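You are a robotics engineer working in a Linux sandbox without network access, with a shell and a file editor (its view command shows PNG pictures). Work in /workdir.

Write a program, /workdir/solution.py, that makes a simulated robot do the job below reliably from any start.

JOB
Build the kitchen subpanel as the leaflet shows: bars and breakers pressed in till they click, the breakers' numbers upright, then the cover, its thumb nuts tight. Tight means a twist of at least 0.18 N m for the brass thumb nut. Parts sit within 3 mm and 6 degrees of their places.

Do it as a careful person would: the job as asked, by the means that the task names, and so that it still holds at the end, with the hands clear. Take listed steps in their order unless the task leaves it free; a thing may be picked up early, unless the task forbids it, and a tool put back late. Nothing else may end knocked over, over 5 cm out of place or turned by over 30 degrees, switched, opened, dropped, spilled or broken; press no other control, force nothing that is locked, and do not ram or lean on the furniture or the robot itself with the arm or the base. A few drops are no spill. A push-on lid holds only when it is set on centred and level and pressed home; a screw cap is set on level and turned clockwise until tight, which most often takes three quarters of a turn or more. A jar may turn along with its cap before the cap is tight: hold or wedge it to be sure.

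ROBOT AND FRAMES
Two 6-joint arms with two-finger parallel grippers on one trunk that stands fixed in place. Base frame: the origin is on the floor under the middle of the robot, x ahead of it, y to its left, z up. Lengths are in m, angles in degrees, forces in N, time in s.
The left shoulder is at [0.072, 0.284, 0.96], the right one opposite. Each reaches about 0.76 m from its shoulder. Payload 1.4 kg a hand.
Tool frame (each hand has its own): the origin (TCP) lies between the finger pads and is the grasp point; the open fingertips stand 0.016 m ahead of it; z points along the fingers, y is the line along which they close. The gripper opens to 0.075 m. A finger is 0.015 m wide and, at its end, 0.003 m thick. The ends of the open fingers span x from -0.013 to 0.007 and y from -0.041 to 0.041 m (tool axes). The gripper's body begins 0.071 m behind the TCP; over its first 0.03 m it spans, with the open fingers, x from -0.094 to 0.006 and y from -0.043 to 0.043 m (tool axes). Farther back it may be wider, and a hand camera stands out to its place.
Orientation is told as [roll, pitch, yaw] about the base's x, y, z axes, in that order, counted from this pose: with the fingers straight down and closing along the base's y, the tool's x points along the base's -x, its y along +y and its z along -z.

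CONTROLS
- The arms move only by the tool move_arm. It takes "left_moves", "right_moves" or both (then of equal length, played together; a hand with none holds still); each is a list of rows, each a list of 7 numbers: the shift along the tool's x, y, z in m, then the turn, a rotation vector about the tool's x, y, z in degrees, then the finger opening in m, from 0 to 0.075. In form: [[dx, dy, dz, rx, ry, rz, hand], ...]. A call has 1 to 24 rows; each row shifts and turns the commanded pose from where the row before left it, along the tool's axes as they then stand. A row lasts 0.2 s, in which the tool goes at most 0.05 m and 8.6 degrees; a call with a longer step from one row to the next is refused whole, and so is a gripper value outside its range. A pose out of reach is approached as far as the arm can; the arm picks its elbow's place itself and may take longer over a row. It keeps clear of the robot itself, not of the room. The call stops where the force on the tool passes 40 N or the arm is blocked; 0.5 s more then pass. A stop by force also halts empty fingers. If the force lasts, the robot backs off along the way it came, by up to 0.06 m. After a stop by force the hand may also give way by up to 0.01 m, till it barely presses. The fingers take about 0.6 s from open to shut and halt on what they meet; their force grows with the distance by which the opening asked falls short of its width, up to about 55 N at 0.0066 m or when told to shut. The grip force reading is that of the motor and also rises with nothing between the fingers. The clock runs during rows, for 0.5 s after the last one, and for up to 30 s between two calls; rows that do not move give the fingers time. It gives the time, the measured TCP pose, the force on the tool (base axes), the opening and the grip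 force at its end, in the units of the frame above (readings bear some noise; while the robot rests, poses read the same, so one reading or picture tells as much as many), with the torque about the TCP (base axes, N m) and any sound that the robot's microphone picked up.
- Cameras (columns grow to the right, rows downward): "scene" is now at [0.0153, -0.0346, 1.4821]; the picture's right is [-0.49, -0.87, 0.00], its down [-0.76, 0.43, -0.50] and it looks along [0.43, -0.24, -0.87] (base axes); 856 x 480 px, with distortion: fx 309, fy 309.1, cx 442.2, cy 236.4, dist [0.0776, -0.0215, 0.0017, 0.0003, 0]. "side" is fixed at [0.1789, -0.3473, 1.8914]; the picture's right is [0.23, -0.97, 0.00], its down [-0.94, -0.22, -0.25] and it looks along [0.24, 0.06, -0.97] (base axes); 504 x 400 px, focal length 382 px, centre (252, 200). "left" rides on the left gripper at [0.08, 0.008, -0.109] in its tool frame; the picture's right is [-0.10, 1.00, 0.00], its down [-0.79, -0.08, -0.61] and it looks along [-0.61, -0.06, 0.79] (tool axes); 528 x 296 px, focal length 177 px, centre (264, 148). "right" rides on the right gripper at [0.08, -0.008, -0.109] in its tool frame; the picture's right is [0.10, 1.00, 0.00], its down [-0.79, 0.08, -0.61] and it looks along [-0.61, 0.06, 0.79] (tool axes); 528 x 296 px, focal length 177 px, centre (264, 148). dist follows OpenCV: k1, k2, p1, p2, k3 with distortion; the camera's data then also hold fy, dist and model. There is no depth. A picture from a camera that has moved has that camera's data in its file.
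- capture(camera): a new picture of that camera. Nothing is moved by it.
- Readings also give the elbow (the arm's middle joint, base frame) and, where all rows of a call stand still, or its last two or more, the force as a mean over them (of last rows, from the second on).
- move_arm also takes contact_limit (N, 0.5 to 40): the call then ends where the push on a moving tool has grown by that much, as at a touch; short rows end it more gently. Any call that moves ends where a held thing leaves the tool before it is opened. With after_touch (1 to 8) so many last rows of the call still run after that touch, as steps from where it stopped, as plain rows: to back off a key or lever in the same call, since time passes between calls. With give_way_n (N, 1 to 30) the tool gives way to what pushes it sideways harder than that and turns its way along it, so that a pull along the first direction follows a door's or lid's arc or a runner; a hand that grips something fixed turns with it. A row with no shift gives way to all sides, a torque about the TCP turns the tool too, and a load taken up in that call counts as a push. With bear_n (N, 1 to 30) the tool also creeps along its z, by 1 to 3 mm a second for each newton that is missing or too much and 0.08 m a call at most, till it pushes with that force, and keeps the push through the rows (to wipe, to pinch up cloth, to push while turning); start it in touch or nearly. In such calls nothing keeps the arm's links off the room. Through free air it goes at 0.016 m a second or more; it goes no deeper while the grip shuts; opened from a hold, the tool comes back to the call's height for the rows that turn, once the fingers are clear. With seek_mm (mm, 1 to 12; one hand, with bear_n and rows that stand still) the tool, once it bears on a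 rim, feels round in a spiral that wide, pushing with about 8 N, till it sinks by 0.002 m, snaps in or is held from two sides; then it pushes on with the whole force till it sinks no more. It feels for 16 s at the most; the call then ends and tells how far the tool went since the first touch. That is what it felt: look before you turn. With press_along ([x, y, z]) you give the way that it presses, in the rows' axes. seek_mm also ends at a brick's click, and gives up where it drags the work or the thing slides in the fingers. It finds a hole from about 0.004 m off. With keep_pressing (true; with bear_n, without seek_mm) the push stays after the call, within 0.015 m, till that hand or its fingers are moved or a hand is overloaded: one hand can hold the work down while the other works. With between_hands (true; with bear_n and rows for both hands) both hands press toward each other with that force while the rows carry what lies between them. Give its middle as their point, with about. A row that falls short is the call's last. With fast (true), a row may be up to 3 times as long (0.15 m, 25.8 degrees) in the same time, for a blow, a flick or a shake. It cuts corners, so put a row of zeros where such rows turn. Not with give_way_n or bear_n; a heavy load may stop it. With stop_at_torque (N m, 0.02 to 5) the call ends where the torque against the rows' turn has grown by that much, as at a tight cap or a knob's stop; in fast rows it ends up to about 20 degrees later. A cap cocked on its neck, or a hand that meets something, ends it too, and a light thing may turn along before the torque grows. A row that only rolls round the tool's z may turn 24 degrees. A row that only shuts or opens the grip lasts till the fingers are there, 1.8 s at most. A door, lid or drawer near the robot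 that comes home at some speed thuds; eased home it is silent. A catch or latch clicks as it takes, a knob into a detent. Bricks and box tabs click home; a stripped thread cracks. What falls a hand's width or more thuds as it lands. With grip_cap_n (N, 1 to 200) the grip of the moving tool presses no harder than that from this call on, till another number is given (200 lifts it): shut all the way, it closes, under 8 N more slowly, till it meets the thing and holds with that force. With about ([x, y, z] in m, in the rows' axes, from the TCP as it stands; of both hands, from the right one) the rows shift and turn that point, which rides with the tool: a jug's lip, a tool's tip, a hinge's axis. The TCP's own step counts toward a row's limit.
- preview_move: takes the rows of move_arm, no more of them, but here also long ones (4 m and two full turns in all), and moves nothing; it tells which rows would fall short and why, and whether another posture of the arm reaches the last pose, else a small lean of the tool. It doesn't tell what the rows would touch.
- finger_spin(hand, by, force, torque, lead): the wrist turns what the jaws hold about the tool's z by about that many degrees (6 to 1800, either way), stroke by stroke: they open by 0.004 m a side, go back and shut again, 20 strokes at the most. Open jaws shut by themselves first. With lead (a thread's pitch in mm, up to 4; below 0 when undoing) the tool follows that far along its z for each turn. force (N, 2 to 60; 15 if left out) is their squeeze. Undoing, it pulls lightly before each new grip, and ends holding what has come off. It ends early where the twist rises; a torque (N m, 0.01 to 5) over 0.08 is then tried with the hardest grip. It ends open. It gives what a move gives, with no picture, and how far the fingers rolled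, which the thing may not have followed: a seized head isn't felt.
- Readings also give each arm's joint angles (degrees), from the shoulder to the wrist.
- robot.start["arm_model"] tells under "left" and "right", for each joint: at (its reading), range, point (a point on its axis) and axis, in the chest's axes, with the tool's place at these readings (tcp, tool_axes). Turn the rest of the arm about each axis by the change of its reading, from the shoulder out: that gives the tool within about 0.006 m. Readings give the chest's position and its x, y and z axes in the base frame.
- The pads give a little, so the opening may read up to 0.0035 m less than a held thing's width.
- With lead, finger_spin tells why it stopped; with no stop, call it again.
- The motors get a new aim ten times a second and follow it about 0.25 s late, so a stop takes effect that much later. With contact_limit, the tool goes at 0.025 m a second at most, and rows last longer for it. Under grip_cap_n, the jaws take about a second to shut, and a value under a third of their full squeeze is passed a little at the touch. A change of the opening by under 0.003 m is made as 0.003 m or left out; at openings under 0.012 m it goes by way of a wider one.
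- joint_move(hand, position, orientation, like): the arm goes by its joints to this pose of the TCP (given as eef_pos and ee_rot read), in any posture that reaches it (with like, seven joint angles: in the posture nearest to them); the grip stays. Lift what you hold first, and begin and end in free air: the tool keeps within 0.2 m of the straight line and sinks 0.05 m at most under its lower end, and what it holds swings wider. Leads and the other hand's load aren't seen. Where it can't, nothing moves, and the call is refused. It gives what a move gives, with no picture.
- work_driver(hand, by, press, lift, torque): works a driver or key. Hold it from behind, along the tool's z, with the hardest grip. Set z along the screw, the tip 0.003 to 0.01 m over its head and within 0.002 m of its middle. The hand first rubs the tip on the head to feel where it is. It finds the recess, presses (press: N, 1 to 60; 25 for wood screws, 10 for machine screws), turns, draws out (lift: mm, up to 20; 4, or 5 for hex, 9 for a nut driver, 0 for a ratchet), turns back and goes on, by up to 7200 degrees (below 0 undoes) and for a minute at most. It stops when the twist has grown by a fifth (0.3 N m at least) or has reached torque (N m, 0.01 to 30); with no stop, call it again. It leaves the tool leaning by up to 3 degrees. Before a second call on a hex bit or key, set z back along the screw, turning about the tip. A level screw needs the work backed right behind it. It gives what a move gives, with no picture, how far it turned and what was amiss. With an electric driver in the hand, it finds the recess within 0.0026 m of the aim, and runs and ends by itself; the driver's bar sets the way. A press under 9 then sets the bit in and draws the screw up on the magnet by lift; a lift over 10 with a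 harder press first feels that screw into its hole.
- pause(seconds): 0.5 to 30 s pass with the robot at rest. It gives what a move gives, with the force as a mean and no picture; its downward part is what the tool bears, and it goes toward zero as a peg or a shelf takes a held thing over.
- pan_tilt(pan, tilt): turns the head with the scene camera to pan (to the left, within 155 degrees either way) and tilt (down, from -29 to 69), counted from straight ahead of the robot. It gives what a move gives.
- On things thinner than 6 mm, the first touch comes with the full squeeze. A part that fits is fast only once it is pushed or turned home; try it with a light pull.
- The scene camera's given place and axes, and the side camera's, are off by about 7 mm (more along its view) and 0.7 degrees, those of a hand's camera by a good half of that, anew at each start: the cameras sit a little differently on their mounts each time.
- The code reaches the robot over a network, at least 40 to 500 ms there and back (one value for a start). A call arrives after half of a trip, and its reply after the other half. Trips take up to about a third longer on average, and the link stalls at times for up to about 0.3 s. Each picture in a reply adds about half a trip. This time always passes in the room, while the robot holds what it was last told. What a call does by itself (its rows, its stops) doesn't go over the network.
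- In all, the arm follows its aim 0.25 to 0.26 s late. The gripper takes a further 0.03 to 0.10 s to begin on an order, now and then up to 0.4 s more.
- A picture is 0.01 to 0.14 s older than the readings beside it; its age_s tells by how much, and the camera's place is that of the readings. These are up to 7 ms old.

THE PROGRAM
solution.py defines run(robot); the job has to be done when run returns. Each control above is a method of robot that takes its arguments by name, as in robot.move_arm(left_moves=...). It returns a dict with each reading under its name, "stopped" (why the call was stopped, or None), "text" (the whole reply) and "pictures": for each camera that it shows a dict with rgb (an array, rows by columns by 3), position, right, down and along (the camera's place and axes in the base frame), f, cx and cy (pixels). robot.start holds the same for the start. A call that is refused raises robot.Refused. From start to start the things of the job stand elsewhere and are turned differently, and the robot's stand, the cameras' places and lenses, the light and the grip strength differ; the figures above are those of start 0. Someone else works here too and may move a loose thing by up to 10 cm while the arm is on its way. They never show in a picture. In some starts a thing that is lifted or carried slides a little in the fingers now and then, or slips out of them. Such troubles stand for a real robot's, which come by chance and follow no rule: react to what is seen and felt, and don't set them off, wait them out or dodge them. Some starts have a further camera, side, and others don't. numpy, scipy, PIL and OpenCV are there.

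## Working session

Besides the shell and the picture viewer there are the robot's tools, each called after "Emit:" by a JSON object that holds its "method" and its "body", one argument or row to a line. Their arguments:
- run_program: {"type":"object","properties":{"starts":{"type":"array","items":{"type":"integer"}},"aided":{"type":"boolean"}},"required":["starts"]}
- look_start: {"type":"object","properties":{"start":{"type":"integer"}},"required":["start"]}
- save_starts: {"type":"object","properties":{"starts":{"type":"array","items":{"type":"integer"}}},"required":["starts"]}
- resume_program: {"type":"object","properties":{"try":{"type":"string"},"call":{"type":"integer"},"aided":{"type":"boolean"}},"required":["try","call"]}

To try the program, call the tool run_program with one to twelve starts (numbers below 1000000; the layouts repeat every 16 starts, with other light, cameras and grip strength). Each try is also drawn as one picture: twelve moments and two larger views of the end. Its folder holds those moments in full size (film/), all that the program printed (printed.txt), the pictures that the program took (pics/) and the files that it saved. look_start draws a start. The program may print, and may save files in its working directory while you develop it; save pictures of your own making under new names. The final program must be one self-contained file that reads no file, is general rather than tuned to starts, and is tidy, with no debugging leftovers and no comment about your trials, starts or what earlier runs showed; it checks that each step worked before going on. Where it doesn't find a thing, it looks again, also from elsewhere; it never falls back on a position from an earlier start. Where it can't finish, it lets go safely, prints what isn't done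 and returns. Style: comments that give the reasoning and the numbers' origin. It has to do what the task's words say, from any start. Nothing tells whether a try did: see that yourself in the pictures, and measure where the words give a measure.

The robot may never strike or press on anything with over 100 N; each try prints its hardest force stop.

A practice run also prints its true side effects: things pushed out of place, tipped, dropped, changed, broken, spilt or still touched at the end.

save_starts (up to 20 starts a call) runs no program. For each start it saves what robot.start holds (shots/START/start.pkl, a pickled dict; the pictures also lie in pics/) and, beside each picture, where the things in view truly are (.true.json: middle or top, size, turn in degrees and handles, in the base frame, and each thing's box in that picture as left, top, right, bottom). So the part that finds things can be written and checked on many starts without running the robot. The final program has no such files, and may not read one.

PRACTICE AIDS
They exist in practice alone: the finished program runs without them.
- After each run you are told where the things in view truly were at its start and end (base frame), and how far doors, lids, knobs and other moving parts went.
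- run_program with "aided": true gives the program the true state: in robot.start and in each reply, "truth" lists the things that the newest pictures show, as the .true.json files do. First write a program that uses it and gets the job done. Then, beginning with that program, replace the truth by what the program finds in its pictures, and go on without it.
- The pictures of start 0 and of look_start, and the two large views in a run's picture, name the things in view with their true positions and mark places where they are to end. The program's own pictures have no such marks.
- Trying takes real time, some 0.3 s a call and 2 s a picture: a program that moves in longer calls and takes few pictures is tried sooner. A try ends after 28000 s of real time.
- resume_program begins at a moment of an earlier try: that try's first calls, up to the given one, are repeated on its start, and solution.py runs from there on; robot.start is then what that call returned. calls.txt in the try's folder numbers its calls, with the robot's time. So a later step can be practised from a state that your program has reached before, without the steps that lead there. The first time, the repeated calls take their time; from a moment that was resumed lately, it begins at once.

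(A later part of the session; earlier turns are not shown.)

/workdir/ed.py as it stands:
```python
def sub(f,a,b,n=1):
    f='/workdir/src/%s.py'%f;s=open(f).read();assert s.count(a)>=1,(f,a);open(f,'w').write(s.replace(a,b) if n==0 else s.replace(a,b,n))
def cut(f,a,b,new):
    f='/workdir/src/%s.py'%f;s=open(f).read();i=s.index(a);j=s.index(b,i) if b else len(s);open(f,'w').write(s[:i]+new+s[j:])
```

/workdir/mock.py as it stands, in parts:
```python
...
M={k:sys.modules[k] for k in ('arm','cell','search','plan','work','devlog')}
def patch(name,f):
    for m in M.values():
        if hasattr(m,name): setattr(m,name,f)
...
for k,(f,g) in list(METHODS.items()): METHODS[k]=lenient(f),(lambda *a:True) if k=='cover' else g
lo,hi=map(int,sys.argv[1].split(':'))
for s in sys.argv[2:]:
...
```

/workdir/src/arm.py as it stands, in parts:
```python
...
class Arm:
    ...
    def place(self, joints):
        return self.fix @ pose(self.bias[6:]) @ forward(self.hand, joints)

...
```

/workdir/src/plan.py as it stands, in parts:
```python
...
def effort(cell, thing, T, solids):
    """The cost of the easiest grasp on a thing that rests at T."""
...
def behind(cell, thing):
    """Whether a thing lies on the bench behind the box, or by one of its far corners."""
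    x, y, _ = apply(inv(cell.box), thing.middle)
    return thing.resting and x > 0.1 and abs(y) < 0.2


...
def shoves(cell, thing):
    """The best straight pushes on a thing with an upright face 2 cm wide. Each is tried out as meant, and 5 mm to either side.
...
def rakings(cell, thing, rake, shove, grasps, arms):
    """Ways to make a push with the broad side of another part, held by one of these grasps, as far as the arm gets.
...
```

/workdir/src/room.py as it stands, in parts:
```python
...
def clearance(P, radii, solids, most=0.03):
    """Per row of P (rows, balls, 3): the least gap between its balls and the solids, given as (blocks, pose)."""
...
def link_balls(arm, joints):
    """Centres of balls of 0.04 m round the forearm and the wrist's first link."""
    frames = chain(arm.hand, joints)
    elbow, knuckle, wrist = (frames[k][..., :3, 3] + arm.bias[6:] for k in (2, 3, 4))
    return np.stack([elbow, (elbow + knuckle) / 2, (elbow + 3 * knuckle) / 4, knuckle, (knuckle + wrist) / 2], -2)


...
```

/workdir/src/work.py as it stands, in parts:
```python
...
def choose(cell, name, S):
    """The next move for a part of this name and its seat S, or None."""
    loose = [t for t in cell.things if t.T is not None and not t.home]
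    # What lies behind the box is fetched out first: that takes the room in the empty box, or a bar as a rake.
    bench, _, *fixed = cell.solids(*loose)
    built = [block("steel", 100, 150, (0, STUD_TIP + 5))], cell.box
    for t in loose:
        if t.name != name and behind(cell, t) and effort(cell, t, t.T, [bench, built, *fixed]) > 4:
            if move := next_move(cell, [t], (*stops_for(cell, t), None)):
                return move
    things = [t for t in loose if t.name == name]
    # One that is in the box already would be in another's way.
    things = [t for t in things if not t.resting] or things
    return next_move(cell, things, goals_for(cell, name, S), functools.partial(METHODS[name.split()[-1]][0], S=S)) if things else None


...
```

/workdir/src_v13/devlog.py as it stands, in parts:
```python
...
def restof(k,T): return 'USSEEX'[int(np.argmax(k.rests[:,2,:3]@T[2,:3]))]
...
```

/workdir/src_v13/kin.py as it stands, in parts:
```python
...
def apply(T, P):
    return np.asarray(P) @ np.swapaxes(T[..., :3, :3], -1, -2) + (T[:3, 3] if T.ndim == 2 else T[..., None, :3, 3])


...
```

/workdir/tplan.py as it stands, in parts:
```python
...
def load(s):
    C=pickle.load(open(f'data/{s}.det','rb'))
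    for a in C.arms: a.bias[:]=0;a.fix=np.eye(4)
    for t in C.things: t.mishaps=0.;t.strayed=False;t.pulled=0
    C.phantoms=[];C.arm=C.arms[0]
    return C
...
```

```bash
cd /workdir; (timeout 560 python mock.py 0:17 1 6 14 > o1.txt 2>&1 &) ; timeout 560 python mock.py 0:17 5 8 4 > o2.txt 2>&1; sleep 10; cut -c1-200 o1.txt o2.txt
```

```text
   8 CRASH ground bar TypeError("can't multiply sequence by non-int of type 'numpy.bool'") transfer:607 put_down:211 carry:174 travel:81 route:132 exits:121
   10 CRASH ground bar TypeError("can't multiply sequence by non-int of type 'numpy.bool'") recover:692 put_down:211 carry:174 travel:81 route:132 exits:121
   12 CRASH ground bar TypeError("can't multiply sequence by non-int of type 'numpy.bool'") recover:692 put_down:211 carry:174 travel:81 route:132 exits:121
Traceback (most recent call last):
  File "/workdir/src/work.py", line 743, in install
    recover(cell)
    ~~~~~~~^^^^^^
  File "/workdir/src/work.py", line 692, in recover
    put_down(cell, arm, cell.origin)
    ~~~~~~~~^^^^^^^^^^^^^^^^^^^^^^^^
  File "/workdir/src/work.py", line 211, in put_down
    T = carry(cell, arm, stops, tolls, None, 0.03)
  File "/workdir/src/work.py", line 174, in carry
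    cell.travel(arm, goal, detour(cell, arm, goal))
    ~~~~~~~~~~~^^^^^^^^^^^^^^^^^^^^^^^^^^^^^^^^^^^^
  File "/workdir/src/cell.py", line 81, in travel
    legs = [route(arm, start, end, self.solids(), self.balls(arm)) for start, end in zip(marks, marks[1:])]
            ~~~~~^^^^^^^^^^^^^^^^^^^^^^^^^^^^^^^^^^^^^^^^^^^^^^^^^
  File "/workdir/src/room.py", line 132, in route
    outs, ins, best = exits(start), exits(goal), (np.inf, None)
                      ~~~~~^^^^^^^
  File "/workdir/src/room.py", line 121, in exits
    for way in (np.array([0, 0, 1]), inward + (0, 0, 1), inward + (0, 0, 0.2), -T[:3, 2], *[(0, 0, 1) - inward] * (arm.load > 0)):
                                                                                           ~~~~~~~~~~~~~~~~~~~~~^~~~~~~~~~~~~~~~
TypeError: can't multiply sequence by non-int of type 'numpy.bool'

During handling of the above exception, another exception occurred:

Traceback (most recent call last):
  File "/workdir/mock.py", line 63, in <module>
    elif not install(C,name,C.box@S): print('  FAILED',k,name)
             ~~~~~~~^^^^^^^^^^^^^^^^
  File "/workdir/src/work.py", line 776, in install
    note("CRASH", name, crashed(), loud=True); troubled = True  #dev
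                        ~~~~~~~^^
  File "/workdir/src/devlog.py", line 64, in crashed
    if D.crashes>3: raise TimeoutError
                    ^^^^^^^^^^^^^^^^^^
TimeoutError
   0 drag blue breaker 0.4 right [723 -188] [-75 0]
   16 CRASH ground bar TypeError("can't multiply sequence by non-int of type 'numpy.bool'") transfer:607 put_down:211 carry:174 travel:81 route:132 exits:121
   18 CRASH ground bar TypeError("can't multiply sequence by non-int of type 'numpy.bool'") recover:692 put_down:211 carry:174 travel:81 route:132 exits:121
   20 CRASH ground bar TypeError("can't multiply sequence by non-int of type 'numpy.bool'") recover:692 put_down:211 carry:174 travel:81 route:132 exits:121
Traceback (most recent call last):
  File "/workdir/src/work.py", line 743, in install
    recover(cell)
    ~~~~~~~^^^^^^
  File "/workdir/src/work.py", line 692, in recover
    put_down(cell, arm, cell.origin)
    ~~~~~~~~^^^^^^^^^^^^^^^^^^^^^^^^
  File "/workdir/src/work.py", line 211, in put_down
    T = carry(cell, arm, stops, tolls, None, 0.03)
  File "/workdir/src/work.py", line 174, in carry
    cell.travel(arm, goal, detour(cell, arm, goal))
    ~~~~~~~~~~~^^^^^^^^^^^^^^^^^^^^^^^^^^^^^^^^^^^^
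  File "/workdir/src/cell.py", line 81, in travel
    legs = [route(arm, start, end, self.solids(), self.balls(arm)) for start, end in zip(marks, marks[1:])]
            ~~~~~^^^^^^^^^^^^^^^^^^^^^^^^^^^^^^^^^^^^^^^^^^^^^^^^^
  File "/workdir/src/room.py", line 132, in route
    outs, ins, best = exits(start), exits(goal), (np.inf, None)
                      ~~~~~^^^^^^^
  File "/workdir/src/room.py", line 121, in exits
    for way in (np.array([0, 0, 1]), inward + (0, 0, 1), inward + (0, 0, 0.2), -T[:3, 2], *[(0, 0, 1) - inward] * (arm.load > 0)):
                                                                                           ~~~~~~~~~~~~~~~~~~~~~^~~~~~~~~~~~~~~~
TypeError: can't multiply sequence by non-int of type 'numpy.bool'

During handling of the above exception, another exception occurred:

Traceback (most recent call last):
  File "/workdir/mock.py", line 63, in <module>
    elif not install(C,name,C.box@S): print('  FAILED',k,name)
             ~~~~~~~^^^^^^^^^^^^^^^^
  File "/workdir/src/work.py", line 776, in install
    note("CRASH", name, crashed(), loud=True); troubled = True  #dev
                        ~~~~~~~^^
  File "/workdir/src/devlog.py", line 64, in crashed
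    if D.crashes>3: raise TimeoutError
                    ^^^^^^^^^^^^^^^^^^
TimeoutError
```

```bash
cd /workdir; python - <<'EOF'
from ed import *
sub('room','*[(0, 0, 1) - inward] * (arm.load > 0))','*[(0, 0, 1) - inward] * bool(arm.load))')
EOF
(timeout 560 python mock.py 0:17 1 6 14 > o1.txt 2>&1 &) ; timeout 560 python mock.py 0:17 5 8 4 > o2.txt 2>&1; sleep 15; cut -c1-200 o1.txt o2.txt
```

```text
   37 rake over 10.4 [166 -79] [-41 -237]
   39 rake down 10.4 [166 -79] [-41 -237]
   365 SETBACK red breaker no clear way for the arm
1 calls 1629 t 3059 cpu 101
   38 rake over 12.0 [148 -173] [-125 -82]
   40 rake down 12.0 [148 -173] [-125 -82]
   168 SETBACK neutral bar no clear way for the arm
   184 SETBACK neutral bar no clear way for the arm
   419 drag red breaker 0.4 right [698 -381] [0 -135]
   570 drag blue breaker 0.4 right [722 -271] [-117 -68]
6 calls 1464 t 2656 cpu 95
   129 SETBACK neutral bar no clear way for the arm
14 calls 1477 t 2590 cpu 81
   0 drag blue breaker 0.4 right [723 -188] [-75 0]
   45 rake over 8.7 [183 -74] [-38 -207]
   47 rake down 8.7 [183 -74] [-38 -207]
   82 rake over 8.7 [169 -107] [-94 -253]
   84 rake down 8.7 [169 -107] [-94 -253]
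   418 drag red breaker 0.2 right [629 -337] [-39 23]
5 calls 1988 t 4135 cpu 119
   36 rake over 12.1 [157 -63] [-3 -180]
   37 rake down 12.1 [157 -63] [-3 -180]
   179 NO MOVE neutral bar 1
   179 NO MOVE neutral bar 1
   179 NO MOVE neutral bar 1
   179 NO MOVE neutral bar 1
  FAILED 2 neutral bar
   294 drag red breaker 0.4 right [732 -454] [-22 39]
   355 drag red breaker 0.1 right [604 -390] [15 26]
8 calls 2065 t 3512 cpu 112
   174 drag green breaker 0.4 right [693 -260] [22 39]
   182 drag green breaker 0.5 right [763 -246] [-65 -38]
   502 drag blue breaker 0.2 right [609 -288] [30 0]
4 calls 1531 t 2803 cpu 85
```

```bash
cd /workdir; (V=1 timeout 500 python mock.py 0:3 6 14 2>&1 | grep -v "watch\|worked\|press\|landed\|seated\|close\|down \[" > o1.txt &) ; V=1 timeout 500 python mock.py 0:3 8 2>&1 | grep -v "watch\|worked\|press\|landed\|seated\|close\|down \[" > o2.txt; sleep 5; cut -c1-200 o1.txt o2.txt; cat src/plan.py
```

```text
   0 raking neutral bar [0 26 77 127 174 220 226 236 244] [0.15 -0.99] ['green breaker']
   0 next green breaker 2.0 0.2
   0 plan green breaker S[753 -292]-rz50/50-S
   7 gripped [0.0 0.0 0.0 -0.0 0.0 0.0] w 44.0 of 45.0, open 65 [-21 -4 18]
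   8 carry to 0 0.0
   15 raking neutral bar [0 28 78 126 174 220 264] [0.32 -0.95] []
   15 plan ground bar S[419 53]-rz30/60-E-rx40/55-E
   21 gripped [-0.0 -0.0 -0.0 0.0 -0.0 -0.0] w 23.0 of 24.0, open 44 [0 0 20]
   22 carry to 0 0.0
   35 gripped [-0.1 -0.0 -0.0 0.0 -0.0 -0.0] w 13.0 of 14.0, open 34 [0 0 24]
   36 rake over 12.1 [157 -63] [-3 -180]
   37 rake down 12.1 [157 -63] [-3 -180]
   43 raked [-8.3 -2.6 -12.3 -0.6 1.8 0.0]
   44 raked [-8.2 -2.2 -11.8 -0.5 1.7 -0.0]
   45 raked [-8.2 -1.8 -11.6 -0.4 1.7 -0.0]
   46 raked [-8.2 -1.5 -11.3 -0.3 1.7 -0.0]
   47 raked [-8.2 -1.1 -11.1 -0.2 1.7 -0.1]
   48 raked [-8.2 -0.8 -10.9 -0.1 1.7 -0.1]
   50 carry to 0 0.0
   57 next ground bar 8.3 0.0
   57 plan ground bar E[470 -218]-rx70/31-U
   63 gripped [-0.1 -0.0 -0.0 0.0 -0.0 -0.0] w 13.0 of 14.0, open 34 [0 0 40]
   64 carry to 12 6.1
   93 fingertip cost 9.0 [-2 0 24] 20
   101 next neutral bar 9.0 0.1
   101 plan neutral bar S[416 -53]-lz50/40-E-lx50/40-U-lx20/20-U
   108 gripped [-0.2 0.2 -0.0 -0.0 -0.0 0.0] w 23.0 of 24.0, open 44 [0 0 20]
   109 carry to 0 0.0
   123 gripped [-0.0 -0.0 -0.0 0.0 -0.0 -0.0] w 13.0 of 14.0, open 34 [0 0 40]
   124 carry to 0 0.0
   137 gripped [-0.0 0.0 -0.0 -0.0 0.0 0.0] w 13.0 of 14.0, open 34 [0 0 20]
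   138 carry to 2 1.8
   169 fingertip cost 5.1 [-2 0 24] -20
   179 NO MOVE neutral bar 1
   179 NO MOVE neutral bar 1
   179 NO MOVE neutral bar 1
   179 NO MOVE neutral bar 1
  FAILED 2 neutral bar
8 calls 180 t 311 cpu 66
from search import *

# Setting a thing down, the hand swings in by this much over its last 12 mm.
SWING = 0.004


def lookout(T):
    """Where the tool waits before it goes to the grasp T: its camera high enough to see the thing's foot from 30 degrees up."""
    height = np.clip(BENCH + 0.095 - T[..., 2, 3] - T[..., 2, :3] @ (EYE - (0, 0, 0.03)), 0.025, 0.085)
    return pose(np.multiply.outer(height, (0, 0, 1))) @ back(T, 0.03)


def squint(tools, solids):
    """A cost for a poor view while a part is fitted: from under 45 degrees up, errors along the line of sight hardly show."""
    rise = np.arcsin(tools[:, 2, :3] @ (EYE - PAD) / np.linalg.norm(EYE - PAD))
    return (np.maximum(rad(45) - rise, 0) / rad(12)) ** 2 + 12 * blind(up(tools, 0.01), up(tools, 0.01), solids[1:])


def blind(views, tools, solids):
    """Whether something stands between the camera, with the tool at each of the views, and the pads' place at the tool poses."""
    sight = np.linspace(apply(views, EYE[None])[:, 0], apply(tools, PAD[None])[:, 0], 24, axis=1)[:, 1:-2]
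    return clearance(sight, np.full(sight.shape[1], 0.003), solids, 0.001) < 0


def crowding(gap):
    """A cost for little room: none from 5 mm on, and no go under 1 mm, the arm's usual error."""
    return np.where(gap > 0.001, 3 * np.maximum(1 - gap / 0.005, 0) ** 2, np.inf)


def room_at(kind, poses, solids):
    """The gap between the solids and a part at each of these poses, all of one way to rest."""
    points = kind.footprint(kind.rest(poses[0]))
    return clearance(apply(poses, points), np.zeros(len(points)), solids[1:])


def stops_for(cell, thing, without=(), avoid=()):
    """Poses on the bench in which a thing may be put down, well apart and near enough to an arm, and a toll for each.

    avoid: points, each with the distance to keep from it."""
    kind, solids = thing.kind, cell.solids(thing, *without)
    grid = lattice((BENCH_FRONT + 0.06, -0.56, 0.012), (0.1, 0.44, 0.012), 0.012)[::2]
    P = apply(cell.box, grid)
    hulls = [([(np.min([b[0] for b in blocks], 0), np.max([b[1] for b in blocks], 0))], T) for blocks, T in solids[1:]]
    room = clearance(P[:, None], np.zeros(1), hulls, 0.2) - np.sort(kind.size)[1] / 2
    reach = np.min([np.linalg.norm(P[:, :2] - base[:2], axis=1) for base in BASE.values()], 0)
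    brink = np.maximum(BENCH_FRONT + 0.12 - grid[:, 0], 0)
    score = np.where((room > 0.004) & (reach < 0.56), np.minimum(room, 0.07) - 0.02 * np.abs(grid[:, 1]) - brink / 3, -np.inf)
    for point, radius in avoid:
        score[np.linalg.norm(P - point, axis=1) < radius] = -np.inf
    spots = foremost(pose(P * (1, 1, 0) + (0, 0, BENCH)), score, 18, 0.06).reshape(-1, 1, 4, 4)
    stops = [(spots @ pose(R=rot(2, rad(np.arange(0, 360, 30)))) @ T).reshape(-1, 4, 4) for T in kind.rests]
    gaps = np.concatenate([room_at(kind, poses, solids) if len(poses) else [] for poses in stops])
    tolls, stops = 0.6 * (1 - gaps / 0.03) + np.repeat(kind.fees, len(stops[0])), np.concatenate(stops)
    tolls += 15 * np.maximum(BENCH_FRONT + 0.12 - (inv(cell.box) @ stops)[:, 0, 3], 0)
    return stops[gaps > 0.007], tolls[gaps > 0.007]


def tightness(arms, tools, widths, solids, spare=0.0):
    """For each arm, the cost of the little room that it has at these grasps and on its way from them, with so much to spare."""
    openings = np.minimum(widths + 0.008, 0.075)
    gap = np.minimum(hand_gap(tools, openings, solids[1:]), hand_gap(lookout(tools), openings, solids) - 0.004) - spare
    gap = np.minimum(gap, hand_gap(tools, openings, solids[:1]) + 0.002)
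    # Shut on the thing, the fingers must not pinch a neighbour that stands in line with it.
    gap = np.minimum(gap, hand_gap(tools, widths - 0.006, solids[1:]) + 0.003)
    return [crowding(np.minimum(gap, clearance(link_balls(arm, arm.solve(tools)[0]), np.full(5, 0.04), solids)))
            + 0.2 * strain(*arm.solve(lookout(tools))) + 3 * blind(lookout(tools), tools, solids[1:]) for arm in arms]


def plan(cell, thing, goals, fees, entry=None, allowed=None, without=()):
    """The cheapest way to bring a thing to one of the goal poses, with stops on the bench to take it anew.

    entry: the move back from a goal to where a part that is fitted comes from. allowed: by arm, goal and grasp, which will do.
    Returns the cost and the steps, each (arm, grasp number, pose to take it at, pose to leave it at)."""
    kind, solids = thing.kind, cell.solids(thing, *without)
    stops, tolls = stops_for(cell, thing, without)
    starts = thing.T @ kind.turns
    poses, first, last = np.concatenate([starts, stops, goals]), len(starts), len(starts) + len(stops)
    usable = kind.clear[kind.rest(poses)]
    usable[:first] = True
    if entry is not None or allowed is not None:
        usable[last:] = kind.final if allowed is None else allowed.any(0)
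    cost, (p, g) = np.full((2,) + usable.shape, np.inf, np.float32), np.nonzero(usable)
    for a, arm in enumerate(cell.arms):
        tools = poses[p] @ kind.tools[g]
        cost[a, p, g] = strain(*arm.solve(tools)) + (kind.risks + thing.mishaps)[g] / 2 + 0.3 * (1 + tools[:, 2, 2])
        if entry is not None:
            fit = p >= last
            cost[a, p[fit], g[fit]] += strain(*arm.solve(entry @ tools[fit]), 0.5) / 2
    if allowed is not None:
        cost[:, last:][~allowed] = np.inf

    def check(p):
        """Adds what takes long to work out, and so is worked out only for poses that a plan wants."""
        g = np.nonzero(np.isfinite(cost[:, p]).any(0))[0]
        if len(g):
            tools = poses[p] @ kind.tools[g]
            cost[:, p, g] += tightness(cell.arms, tools, kind.widths[g], solids, SWING * (first <= p < last))
            if entry is not None and p >= last:
                cost[:, p, g] += squint(tools, solids)

    checked = set()
    while True:
        # What it costs from each pose on, by going back from the goals; each pick costs 1.5.
        togo = [np.r_[np.full(last, np.inf), fees].astype(np.float32)]
        for _ in range(4):
            held = (cost + togo[-1][:, None]).min(1, keepdims=True)
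            togo.append(np.r_[((cost + held).min((0, 2)) + 1.5)[:last] + np.r_[np.zeros(first), tolls], fees].astype(np.float32))
        p, steps = togo[-1][:first].argmin(), []
        total, wanted = togo[-1][p], {p}
        if not np.isfinite(total):
            return total, None
        while p < last:
            ahead = cost + togo[-2 - len(steps)][:, None]
            a, g = np.unravel_index((cost[:, p] + ahead.min(1)).argmin(), cost[:, p].shape)
            order = np.argsort(ahead[a, :, g])[:6]
            steps.append((cell.arms[a], g, poses[p], poses[order[0]]))
            p = order[0]
            wanted |= {p} if p in checked else set(order)
        if wanted <= checked:
            return total, steps
        for p in (wanted | set(range(first)) | set(range(last, len(poses))[:24])) - checked:
            check(p)
            checked.add(p)


def detour(cell, arm, goal):
    """Postures by way of which the held thing gets to the joint angles goal over a side wall of the box, not over its front.

    The bench ends 0.15 m before the box, so what falls on the front wall tumbles to the floor."""
    start, middle, balls = arm.joints(), apply(inv(cell.grasp), cell.held.kind.middle), cell.balls(arm)
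    a, b = (apply(inv(cell.box) @ arm.place(joints), middle) for joints in (start, goal))
    if (a[0] < -0.1) == (b[0] < -0.1) or abs(a[1] + (b[1] - a[1]) * (-0.1 - a[0]) / (b[0] - a[0])) > 0.19:
        return []
    for y in sorted((0.215, -0.215), key=lambda y: abs(y - a[1]) + abs(y - b[1])):
        vias = []
        for share, x in zip((0.3, 0.7), (-0.165, -0.02)[::1 if a[0] < b[0] else -1]):
            place, joints = apply(cell.box, (x, y, 0)), start + share * (goal - start)
            joints[0] = np.arctan2(*(place - BASE[arm.hand])[1::-1])
            tools = pose(place - apply(arm.place(joints), middle) + np.outer(np.arange(0.04, 0.2, 0.01), (0, 0, 1))) @ arm.place(joints)
            joints, spare = arm.solve(tools)
            vias += list(joints[(strain(joints, spare) < 2) & (clearance(apply(tools, balls[:, :3]), balls[:, 3], cell.solids()) > 0.025)][:1])
        if len(vias) == 2:
            return vias
    return []


def drag_hand(cell, points, solids):
    """The cost, the arm, the poses of its shut gripper and the point of that which best follow these points on top of a thing."""
    yaws, leans, rolls = rad(np.mgrid[-45:46:15, 0:71:7, -110:111:22].reshape(3, -1))
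    options = []
    for arm in cell.arms:
        R = rot(2, np.arctan2(*(points.mean(0) - BASE[arm.hand])[1::-1]) + yaws) @ rot(1, -leans) @ rot(2, rolls) @ DOWN
        low = FINGERS[((R @ FINGERS[:, :3].T)[:, 2] - FINGERS[:, 3]).argmin(1)]
        tips = low[:, :3] - low[:, 3:4] * R[:, 2]
        tools = pose(points[:, None] - (R @ tips[..., None])[..., 0], R)
        cost = strain(*arm.solve(tools)).max(0) + strain(*arm.solve(lookout(tools[0]))) / 4 + leans / 2 + 200 * np.maximum(0.014 - tips[:, 2], 0)
        # With the camera's side down, the fingers touch with a smooth edge.
        cost += 6 * np.maximum(-R[:, 2, 0] - 0.25, 0)
        for some in np.array_split(np.argsort(cost)[:min(np.isfinite(cost).sum(), 240)], 6):
            if len(some):
                costs = cost[some] + crowding(hand_gap(up(tools[:, some], 0.005).reshape(-1, 4, 4), 0.0, solids).reshape(-1, len(some)).min(0))
                k = some[costs.argmin()]
                options.append((costs.min(), arm, tools[:, k], tips[k]))
                if costs.min() <= cost[some[-1]]:
                    break
    return min(options, key=lambda option: option[0], default=(np.inf,))


def pulls(kind, T, solids):
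    """What straight pulls with a fingertip on top can do to a part that rests at T: (pose after, start, end) for each.

    The part follows the finger like a trailer. How fast it swings round was measured on a breaker."""
    rest = kind.rests[kind.rest(T)]
    half, middle = np.abs(rest[:3, :3]) @ kind.size / 2, apply(rest, kind.middle)
    flat, starts = np.array([(0, 0, 0), (1, 0, 0), (-1, 0, 0), (0, 1, 0), (0, -1, 0)]) * 0.0055, []
    lo, hi = np.sort(apply(rest, [b[:2] for b in kind.blocks]), 1).transpose(1, 0, 2)
    for spot in (middle + half * 0.7 * np.mgrid[-1:2, -1:2, 0:1].reshape(3, -1).T) * (1, 1, 0):
        tops = [(hi[:, 2] * ((lo <= p) & (p <= hi))[:, :2].all(1)).max() for p in spot + flat]
        if np.ptp(tops) < 0.001 < tops[0]:
            starts.append(apply(T @ inv(rest), spot + (0, 0, tops[0])))
    angles = rad(np.arange(0, 360, 30))
    steps = np.tile(0.015 * np.c_[np.cos(angles), np.sin(angles), 0 * angles], (len(starts), 1))
    starts = np.repeat(np.reshape(starts, (-1, 3)), len(angles), 0)
    poses, ends, found = np.tile(T, (len(starts), 1, 1)), starts, []
    least = min(room_at(kind, T[None], solids)[0] - 0.0005, 0.005)
    for k in range(12):
        if len(poses):
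            lever = (ends - apply(poses, kind.centre[None])[:, 0]) * (1, 1, 0)
            turn = np.cross(lever, steps)[:, 2] / (1.2 * half[:2] @ half[:2] + (lever ** 2).sum(1))
            poses, ends = pose(ends + steps, rot(2, turn)) @ pose(-ends) @ poses, ends + steps
            free = (room_at(kind, poses, solids) > least) & (apply(inv(solids[0][1]), ends)[:, 0] > BENCH_FRONT + 0.05)
            poses, starts, ends, steps = poses[free], starts[free], ends[free], steps[free]
            # A pull of one step would be lost in the arm's give.
            found += zip(poses, starts, ends) if k else []
    return found


def effort(cell, thing, T, solids):
    """The cost of the easiest grasp on a thing that rests at T."""
    kind = thing.kind
    g = kind.clear[kind.rest(T)]
    tools = (T @ kind.turns[::len(kind.turns) // 8 + 1, None] @ kind.tools[g]).reshape(-1, 4, 4)
    widths, risks = (np.resize(v[g], len(tools)) for v in (kind.widths, kind.risks + thing.mishaps))
    costs = np.array([strain(*arm.solve(tools)) + risks for arm in cell.arms])
    some = np.nonzero(costs.min(0) < 4)[0]
    return (costs[:, some] + tightness(cell.arms, tools[some], widths[some], solids)).min() if len(some) else np.inf


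def plan_pull(cell, thing, without, most):
    """The first of up to three pulls that bring a thing to where it is easy to take, if they cost less than most."""
    kind, solids, rng = thing.kind, cell.solids(thing, *without), np.random.default_rng(int(cell.arm.reply["t"]))

    def hand_cost(T, start, end):
        return drag_hand(cell, np.linspace(start, end, 3), solids)[0]

    parents, seen = [(0.0, thing.T, None)], set()
    for _ in range(3):
        children = []
        for cost, T, first in parents:
            children += [(cost + 1 + 6 * np.linalg.norm(pull[2] - pull[1]), first or pull, pull) for pull in pulls(kind, T, solids)]
        fresh, best = [], (most, None)
        for cost, first, pull in sorted(children, key=lambda child: child[0]):
            key = tuple((pull[0][:2] / (0.4, 0.4, 0.4, 0.02)).round().ravel())
            if key not in seen and cost < best[0] - 0.5 and len(fresh) < 500:
                seen.add(key), fresh.append((cost, first, pull))
                # The swing is uncertain by some ten degrees.
                middle = apply(pull[0], kind.middle)
                for turn in (0, -0.2, 0.2):
                    if cost < best[0]:
                        cost += effort(cell, thing, pose(middle, rot(2, turn)) @ pose(-middle) @ pull[0], solids) / 2
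                if cost < best[0]:
                    best = min(best, (cost + hand_cost(*pull) / 2, first), key=lambda option: option[0])
        if best[1] is not None:
            note("pull", thing.name, "%.1f" % best[0], thing.pulled, len(without))  #dev
            return best[1]
        parents = [(cost + hand_cost(*pull) / 2, pull[0], first) for cost, first, pull in (fresh[k] for k in rng.permutation(len(fresh))[:16])]
        parents = [parent for parent in parents if parent[0] < most - 2]
    return None


def behind(cell, thing):
    """Whether a thing lies on the bench behind the box, or by one of its far corners."""
    x, y, _ = apply(inv(cell.box), thing.middle)
    return thing.resting and x > 0.1 and abs(y) < 0.2


def remoteness(cell, kind, poses):
    """How far a part at each of these poses has yet to be pushed: from behind and beside the box, off the back edge, to an arm."""
    middles = apply(poses, kind.middle[None])[:, 0]
    x, y, _ = apply(inv(cell.box), middles).T
    rays = [(middles - base) @ (1, 1j, 0) for base in BASE.values()]
    # A leaning hand takes a long part best where that points at the arm.
    across = np.ptp(kind.size) * poses[:, :3, kind.size.argmax()] @ (1, 1j, 0)
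    reach = np.min([np.maximum(np.abs(ray), 0.5) + np.abs((across / ray).imag * ray) for ray in rays], 0)
    aside = np.hypot(np.maximum(np.abs(x) - 0.1, 0), np.maximum(np.abs(y) - 0.15, 0))
    return reach + 1.5 * (x > 0.1) * np.maximum(0.23 - np.abs(y), 0) + 2 * np.maximum(x - 0.17, 0) + 3 * np.maximum(0.045 - aside, 0)


def shoves(cell, thing):
    """The best straight pushes on a thing with an upright face 2 cm wide. Each is tried out as meant, and 5 mm to either side.

    Each is (the face's normal, its place every 3 cm of the way, the gain up to there, the loose parts in the way)."""
    kind, rest = thing.kind, thing.kind.rests[thing.kind.rest(thing.T)]
    level, half = thing.T @ inv(rest), (np.abs(rest[:3, :3]) @ kind.size)[:2] / 2
    others = [t for t in cell.things if t.T is not None and not t.home and t not in (thing, cell.held) and t.name != "cover"]
    solids = cell.solids(thing, *others)
    # Places and directions on the bench are complex numbers here, in the thing's frame as it lies.
    grid = lattice((*-half, 0), (*half, 0), 0.005)[::2, :2]
    outward = np.sign(grid) * (np.abs(grid) > half - 1e-6) @ (1, 1j)
    rim, outward = grid[outward != 0] @ (1, 1j), outward[outward != 0]
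    angles, slants, sides, errors = np.mgrid[0:360:10, -20:21:20, -30:31:10, -5:6:5].reshape(4, -1)
    normal, way = np.exp(1j * rad([angles, angles + slants]))
    ahead = rim / way[:, None] - 0.001j * sides[:, None]
    face = (np.where(np.abs(ahead.imag) < 0.025, ahead.real, 0).min(1) - 0.012 + 0.001j * sides) * way
    middle, spin, holds, free = 0 * way, 1 + 0 * way, np.ones(len(way), bool), np.ones(len(way), bool)
    least, far = min(room_at(kind, thing.T[None], solids)[0] - 0.001, 0.002), remoteness(cell, kind, thing.T[None])
    faces, gains, met = [face], [np.zeros(len(way) // 3)], [np.zeros((len(others), len(way)), bool)]
    for _ in range(10):
        for _ in range(6):
            face = face + 0.005 * way
            P = (spin[:, None] * rim + (middle - face)[:, None]) / normal[:, None] - 0.001j * errors[:, None]
            depths = np.where(np.abs(P.imag) < 0.01, np.maximum(-P.real, 0), 0)
            # The deepest point goes with the face, till the face's edge slides off a side that is 45 degrees aslant.
            depth, lever, side = depths.max(1), spin * rim[depths.argmax(1)], spin * outward[depths.argmax(1)] / way
            holds &= (depth == 0) | (np.abs(side) > 1.1) | (side.real < -0.7)
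            step = way * depth * holds
            turn = np.exp(1j * (step * lever.conj()).imag / (half @ half + np.abs(lever) ** 2))
            middle, spin = middle + step + lever * (1 - turn), spin * turn
        poses = level @ pose(np.c_[middle.real, middle.imag, 0 * sides], rot(2, np.angle(spin))) @ rest
        free &= room_at(kind, poses, solids) > least
        met.append(met[-1] | np.reshape([room_at(kind, poses, [None, (t.kind.blocks, t.T)]) < 0.008 for t in others], met[0].shape))
        # To take a part out of the way is worth 4 cm.
        gain = np.where(free, far - remoteness(cell, kind, poses) - 0.04 * met[-1].sum(0), -1)
        faces.append(face), gains.append(gain.reshape(-1, 3).mean(1) - 0.002 * len(faces))
    gains, found = np.array(gains), []
    for k in gains.max(0).reshape(36, -1).argmax(1) + np.arange(36) * (gains.shape[1] // 36):
        count = gains[:, k].argmax() + 1
        points = np.r_[normal[3 * k], np.array(faces)[:count, 3 * k]]
        points = np.c_[points.real, points.imag, np.zeros(count + 1)]
        blocking = [t for t, hit in zip(others, met[count - 1][:, 3 * k:3 * k + 3]) if hit.any()]
        found.append((level[:3, :3] @ points[0], apply(level, points[1:]), gains[:count, k], blocking))
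    return sorted((shove for shove in found if shove[2][-1] > 0.02), key=lambda shove: -shove[2][-1])[:10]


def rakings(cell, thing, rake, shove, grasps, arms):
    """Ways to make a push with the broad side of another part, held by one of these grasps, as far as the arm gets.

    Each is (cost, arm, number of the grasp, the rake's poses along the way); the best come first."""
    normal, path, gains, blocking = shove
    solids, corners, found = cell.solids(thing, rake, *blocking), rake.kind.outline, []
    # The side stays upright, or it would ride up on the thing; about its normal the rake may tilt as it likes.
    facing = rot(2, np.arctan2(normal[1], normal[0])) @ rot(0, rad(np.arange(0, 360, 15)))
    R = (facing[:, None] @ rot(2, rad([0, 180]) - rad(90) * rake.kind.size.argmin())).reshape(-1, 3, 3)
    P = corners @ R.transpose(0, 2, 1)
    low = np.ma.masked_where(np.repeat(P[..., 2:] > P[..., 2:].min(1, keepdims=True) + 0.01, 3, 2), P)
    feet = np.c_[low.mean(1).data[:, :2], P[..., 2].min(1)] + normal * rake.kind.size.min() / 2
    narrow = 2 * np.maximum(1 - (low * np.cross(normal, (0, 0, 1))).sum(2).ptp(1).data / 0.04, 0)
    poses = pose(path[:, None] - feet, R)
    room = clearance(apply(poses.reshape(-1, 4, 4), corners), np.zeros(len(corners)), solids[1:]).reshape(len(path), -1)
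    room[0] = np.minimum(room[0], clearance(apply(poses[0], corners), np.zeros(len(corners)), [(thing.kind.blocks, thing.T)]))
    for arm in arms:
        r, g = np.nonzero(((R[:, None] @ grasps[:, :3, 2:3])[..., 2, 0] < -0.25) & (room[0] > 0.004)[:, None])
        cost, best = np.zeros(len(r)), {}
        for k in range(len(path)):
            tools = poses[k, r] @ grasps[g]
            here = strain(*arm.solve(tools)) + crowding(room[k, r] / 2)
            for some in np.array_split(np.nonzero(here < 6)[0], len(r) // 2000 + 1):
                if len(some):
                    here[some] += crowding(hand_gap(tools[some], 0.025, solids + [(thing.kind.blocks, thing.T)] * (k == 0)) / 2.5)
            keep = np.argsort(np.maximum(cost, here))[:min((here < 6).sum(), 400)]
            r, g, cost = r[keep], g[keep], np.maximum(cost, here)[keep]
            for total, n, m in zip(cost + narrow[r] + 25 * (0.6 - gains[k]), r, g) if gains[k] > 0.02 else ():
                best[m] = min(best.get(m, (np.inf,)), (total, arm, m, poses[:k + 1, n]), key=lambda option: option[0])
            if not len(r):
                break
        found += best.values()
    return sorted(found, key=lambda option: option[0])


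def plan_raking(cell, thing):
    """The push that best fetches a thing, the part to make it with, and the steps that bring that there; or None."""
    rakes = [t for t in cell.things if t.T is not None and not t.home and t is not thing and t.name.endswith(("bar", "breaker"))]
    # Of each shape, the one that is easiest to take.
    rakes = {tuple(t.kind.size): t for t in sorted(rakes, key=lambda t: -effort(cell, t, t.T, cell.solids(t)))}.values()
    choices = []
    for shove in shoves(cell, thing):
        for rake in rakes:
            if rake not in shove[3] and all(25 * (0.6 - shove[2][-1]) < choice[0][0][0] - 1 for choice in choices):
                options = rakings(cell, thing, rake, shove, rake.kind.tools, cell.arms)[:40]
                choices += [(options, shove, rake)] * bool(options)
    best = np.inf, None
    for options, shove, rake in sorted(choices, key=lambda choice: choice[0][0][0])[:4]:
        allowed = np.zeros((2, len(options), len(rake.kind.tools)), bool)
        for k, (_, arm, g, _) in enumerate(options):
            allowed[cell.arms.index(arm), k, g] = True
        goals, fees = np.array([option[3][0] for option in options]), np.array([option[0] for option in options])
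        cost, steps = plan(cell, rake, up(goals, 0.003), 3 * fees, None, allowed, shove[3]) if 3 * fees[0] + 2 < best[0] else best
        best = (cost, (shove, rake, steps)) if cost < best[0] else best
    return best[1]


def seat(x, y, z):
    return pose(np.array([x, y, z]) / 1000)


def blade(k):
    return seat(0, (4.5 - k) * PITCH, TRAY_FLOOR)


# The leaflet's steps 2 to 8: each part and its seat in the box's frame. Blades count from the left.
LEAFLET = ([("ground bar", seat(*POCKETS[0][:2], POCKET_FLOOR))] + [("neutral bar", seat(x, y, POCKET_FLOOR)) for x, y, _ in POCKETS[1:]]
           + [("green breaker", blade(3.5))] + [("red breaker", blade(k)) for k in (0, 5, 6)]
           + [("blue breaker", blade(k)) for k in (1, 7, 9)] + [("white breaker", blade(k)) for k in (2, 8)]
           + [("cover", seat(0, 0, RIM))] + [("thumb nut", seat(x, y, RIM + 2)) for x, y in STUDS])


# A breaker's dark body looks this much farther from the robot than it is.
LOOKS_FARTHER = 0.0012
# A nut drops down its stud till it is six turns of 1 mm from the cover.
THREAD, TURNS = 0.0056, 6


def neighbours(cell, S, width):
    """The sides (1 left, -1 right) on which a breaker of this width has a fitted one next to its seat, the nearer arm's first."""
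    offsets = [(inv(S) @ t.T)[1, 3] for t in cell.things if t.home and "breaker" in t.name]
    return sorted((np.sign(y) for y in offsets if abs(y) < width / 2 + 0.03), reverse=bool(S[1, 3] > 0))


def rolled(S, side, depth, roll, gap=0.0):
    """A breaker rolled towards one side: its low edge so deep under that neighbour's top, its face so far from it."""
    edge = pose((0, side * 0.0123, 0))
    return S @ pose((0, side * (0.0008 - gap - depth * np.tan(rad(roll))), NOSE / 1000 - depth)) @ edge @ pose(R=rot(0, -side * rad(roll))) @ inv(edge)


def goals_for(cell, name, S):
    """The poses in which a part may be let go over its seat S, a fee for each, and the move back to where it comes from."""
    kind = KINDS[name]
    if "bar" in name:
        # Beyond the upright hand's reach a bar goes in tilted on its near edge; under 31 degrees it falls onto its foot.
        tilts, edge = np.arange(0, 25, 4), pose((-0.007, 0, 0))
        poses = S @ pose(np.outer(tilts > 0, (-0.001, 0, 0))) @ edge @ pose(R=rot(1, -rad(tilts))) @ inv(edge)
        return (poses[:, None] @ kind.turns).reshape(-1, 4, 4), np.repeat((tilts / 12) ** 2, 2), pose((0, 0, 0.012))
    if "breaker" in name:
        sides, goal = neighbours(cell, S, kind.size[1]), up(S, 0.014)
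        return goal[None], np.zeros(1), (rolled(S, sides[0], -0.012, 7) if len(sides) == 2 else up(S, 0.05)) @ inv(goal)
    return up(S, 0.002 if name == "cover" else THREAD) @ kind.turns, np.zeros(len(kind.turns)), pose((0, 0, 0.025))
```

```bash
cd /workdir; grep -B4 -A3 SETBACK o1.txt | cut -c1-200; cat >> mock.py <<'EOF'
    if os.environ.get('DUMP'):
        C.robot=None
        for a in C.arms: a.robot=None
        pickle.dump(C,open(os.environ['DUMP'],'wb'))
EOF
DUMP=/tmp/m8.pk timeout 500 python mock.py 0:3 8 | tail -3
cat > t9.py <<'EOF'
from tplan import *
import plan as P_
C=pickle.load(open('/tmp/m8.pk','rb'))
for t in C.things: print(t.name,t.home,restof(t.kind,t.T),fmt(apply(inv(C.box),t.middle)[:2]*1e3,0),'yaw %.0f'%np.degrees(np.arctan2(-t.T[0,1],t.T[1,1])))
t=next(t for t in C.things if t.name=='neutral bar' and not t.home)
for sh in shoves(C,t):
    print(fmt(sh[0][:2],2),fmt(sh[2]*1e3,0),fmt((sh[1][-1]-sh[1][0])[:2]*1e3,0),[o.name for o in sh[3]],[(r.name,len(rakings(C,t,r,sh,r.kind.tools,C.arms))) for r in {r.name:r for r in C.things if not r.home and r.name in('green breaker','red breaker')}.values()])
EOF
python t9.py
```

```text
   151 gripped [-0.0 -0.0 -0.0 0.0 -0.0 0.0] w 23.0 of 24.0, open 44 [0 0 20]
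   152 carry to 0 0.0
   167 gripped [-0.0 0.0 0.0 -0.0 -0.0 0.0] w 13.0 of 14.0, open 34 [0 0 40]
   168 carry to 0 0.0
   168 SETBACK neutral bar no clear way for the arm
   170 carry to 0 0.0
   177 next neutral bar 3.7 0.0
   177 plan neutral bar E[392 69]-rx50/40-U-rx10/10-U
   183 gripped [-0.0 0.0 -0.0 -0.0 0.0 0.0] w 13.0 of 14.0, open 34 [0 0 40]
   184 carry to 0 0.0
   184 SETBACK neutral bar no clear way for the arm
   186 carry to 0 0.0
   193 next neutral bar 3.8 0.0
   193 plan neutral bar E[389 68]-rx40/50-U-rx10/10-U
--
   112 gripped [-0.0 -0.0 -0.0 0.0 -0.0 -0.0] w 23.0 of 24.0, open 44 [0 0 20]
   113 carry to 0 0.0
   128 gripped [-0.0 0.0 -0.0 -0.0 -0.0 0.0] w 13.0 of 14.0, open 34 [0 0 32]
   129 carry to 0 0.0
   129 SETBACK neutral bar no clear way for the arm
   131 carry to 0 0.3
   138 next neutral bar 5.3 0.1
   138 plan neutral bar E[446 185]-rx70/20-U-rx20/20-U
   179 NO MOVE neutral bar 1
  FAILED 2 neutral bar
8 calls 180 t 311 cpu 64
cover False U [-15 298] yaw 102
green breaker False S [-153 -323] yaw 60
red breaker False S [-213 -190] yaw 53
red breaker False S [150 -378] yaw 4
red breaker False S [31 -353] yaw -158
blue breaker False S [38 -228] yaw 31
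blue breaker False S [-72 -426] yaw 91
blue breaker False S [-179 -445] yaw -126
white breaker False S [-134 -102] yaw -77
white breaker False S [-81 -221] yaw 26
ground bar True U [68 0] yaw 0
neutral bar True U [-68 58] yaw 0
neutral bar False S [145 -244] yaw 19
thumb nut False U [-121 82] yaw -55
thumb nut False U [-121 29] yaw -121
thumb nut False U [-221 243] yaw -2
thumb nut False U [-199 -124] yaw -137
[-0.78 -0.63] [0 16 5 34 22 51 79 107] [-199 -68] ['red breaker', 'blue breaker'] [('green breaker', 0), ('red breaker', 0)]
[-0.88 -0.48] [0 12 1 30 59 87 76 104] [-207 -33] ['blue breaker', 'white breaker'] [('green breaker', 0), ('red breaker', 0)]
[-0.98 0.19] [0 12 -4 23 51 81 98] [-178 -28] ['blue breaker'] [('green breaker', 0), ('red breaker', 0)]
[-0.99 -0.15] [0 3 26 12 40 70 97] [-177 35] ['blue breaker'] [('green breaker', 0), ('red breaker', 0)]
[-0.93 0.36] [0 9 -7 19 48 79 88 94 97] [-240 5] ['blue breaker', 'white breaker'] [('green breaker', 0), ('red breaker', 0)]
[-0.66 -0.75] [0 13 1 30 19 47 63 80 97] [-210 -116] ['red breaker', 'blue breaker'] [('green breaker', 0), ('red breaker', 0)]
[-0.95 -0.32] [0 13 -0 26 13 39 65 91 96] [-227 -78] ['red breaker', 'blue breaker'] [('green breaker', 0), ('red breaker', 0)]
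[-1.00 0.02] [0 6 -9 18 46 74 75 91 94 95] [-270 5] ['blue breaker', 'white breaker'] [('green breaker', 0), ('red breaker', 0)]
[-0.86 0.52] [0 6 27 13 41 72 80 87 90] [-236 46] ['blue breaker', 'white breaker'] [('green breaker', 0), ('red breaker', 0)]
[-0.52 -0.86] [0 9 20 47 33 60 75 89] [-163 -132] ['red breaker', 'blue breaker'] [('green breaker', 0), ('red breaker', 0)]
```

```bash
cd /workdir; python - <<'EOF'
from ed import *
sub('work','''    # What lies behind the box is fetched out first: that takes the room in the empty box, or a bar as a rake.
''','''    # What lies behind the box, or far off and can't be dragged, is fetched first: that takes the empty box, or a bar as a rake.
''')
sub('work','''        if t.name != name and behind(cell, t) and effort(''','''        if t.name != name and (behind(cell, t) or t.resting and t.name.endswith(("bar", "nut"))) and effort(''')
s=open('mock.py').read()
s=s.replace("lo,hi=map(int","""_route=M['cell'].route
def route_(arm,start,goal,solids,balls):
    r=_route(arm,start,goal,solids,balls)
    if r is None:
        rb=arm.robot;arm.robot=None;pickle.dump((arm,start,goal,solids,balls),open('/tmp/route_%d.pk'%R.n,'wb'));arm.robot=rb
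    return r
patch('route',route_)
lo,hi=map(int""")
open('mock.py','w').write(s)
EOF
rm -f /tmp/route_*; (timeout 500 python mock.py 0:3 8 >o1.txt 2>&1 &); timeout 500 python mock.py 0:3 6 14 ; cat o1.txt; ls /tmp/route_*
cat > t9.py <<'EOF'
from tplan import *
import glob
for f in sorted(glob.glob('/tmp/route_*')):
    arm,start,goal,solids,balls=pickle.load(open(f,'rb'))
    print(f,arm.hand,arm.load,np.degrees(start).round(),np.degrees(goal).round(),fmt(arm.place(start)[:3,3]*1e3,0),fmt(arm.place(goal)[:3,3]*1e3,0))
    way=np.linspace(start,goal,12)
    for k,s in enumerate(solids):
        g=np.minimum(clearance(apply(arm.place(way),balls[:,:3]),balls[:,3],[s]),clearance(link_balls(arm,way),np.full(5,.04),[s]))
        if g.min()<.01: print('   ',k,fmt(g*1e3,0))
EOF
python t9.py
```

```text
   38 rake over 12.0 [148 -173] [-125 -82]
   40 rake down 12.0 [148 -173] [-125 -82]
   168 SETBACK neutral bar no clear way for the arm
   184 SETBACK neutral bar no clear way for the arm
6 calls 252 t 433 cpu 52
   25 rake over 13.3 [1 -176] [-86 -26]
   26 rake down 13.3 [1 -176] [-86 -26]
   156 SETBACK neutral bar no clear way for the arm
14 calls 228 t 401 cpu 28
   36 rake over 12.1 [157 -63] [-3 -180]
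   37 rake down 12.1 [157 -63] [-3 -180]
   57 drag red breaker 0.2 right [628 -380] [-105 0]
   72 rake over 13.3 [145 -244] [-140 -113]
   74 rake down 13.3 [145 -244] [-140 -113]
8 calls 286 t 494 cpu 64
/tmp/route_156.pk
/tmp/route_168.pk
/tmp/route_184.pk
/tmp/route_156.pk right 0.013000000000000001 [ 62.  67. -38. -68. -50. -44.] [-45.  56. -11. -36.  29. -72.] [440 189 817] [431 -510 782]
    0 [30 8 -11 -25 -23 -24 -25 -25 -24 -12 7 30]
    1 [30 -3 -13 -10 -11 3 30 30 30 30 30 30]
    6 [30 30 30 30 30 30 30 28 -13 -1 30 30]
    12 [30 30 30 30 30 -9 -15 21 30 30 30 30]
    15 [30 30 30 30 30 30 30 8 -12 -11 -2 30]
    21 [30 10 -2 30 30 30 30 30 30 30 30 30]
/tmp/route_168.pk right 0.013000000000000001 [ 61.  60. -29. -30. -50. -92.] [-54.  57.  -8. -30.  36. -60.] [381 78 801] [381 -520 789]
    0 [30 9 -9 -21 -23 -24 -22 -24 -18 -5 11 30]
    1 [30 -1 -6 -12 -9 12 30 30 30 30 30 30]
    6 [30 30 30 30 30 30 30 30 -13 0 30 30]
    14 [30 30 30 30 30 22 -15 -10 14 30 30 30]
    15 [30 30 30 30 9 -13 0 30 30 30 30 30]
    19 [30 30 30 30 30 30 30 -0 -13 -8 16 30]
    25 [30 30 30 30 1 30 30 30 30 30 30 30]
/tmp/route_184.pk right 0.013000000000000001 [ 61.  60. -28. -30. -50. -92.] [-54.  57.  -8. -30.  36. -60.] [378 77 801] [381 -520 789]
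    0 [30 9 -9 -21 -23 -24 -22 -24 -17 -5 11 30]
    1 [30 1 -8 -11 -8 12 30 30 30 30 30 30]
    6 [30 30 30 30 30 30 30 30 -12 1 30 30]
    14 [30 30 30 30 30 22 -14 -10 13 30 30 30]
    15 [30 30 30 30 10 -13 -1 30 30 30 30 30]
    19 [30 30 30 30 30 30 30 0 -13 -8 16 30]
    25 [30 30 30 30 2 30 30 30 30 30 30 30]
```

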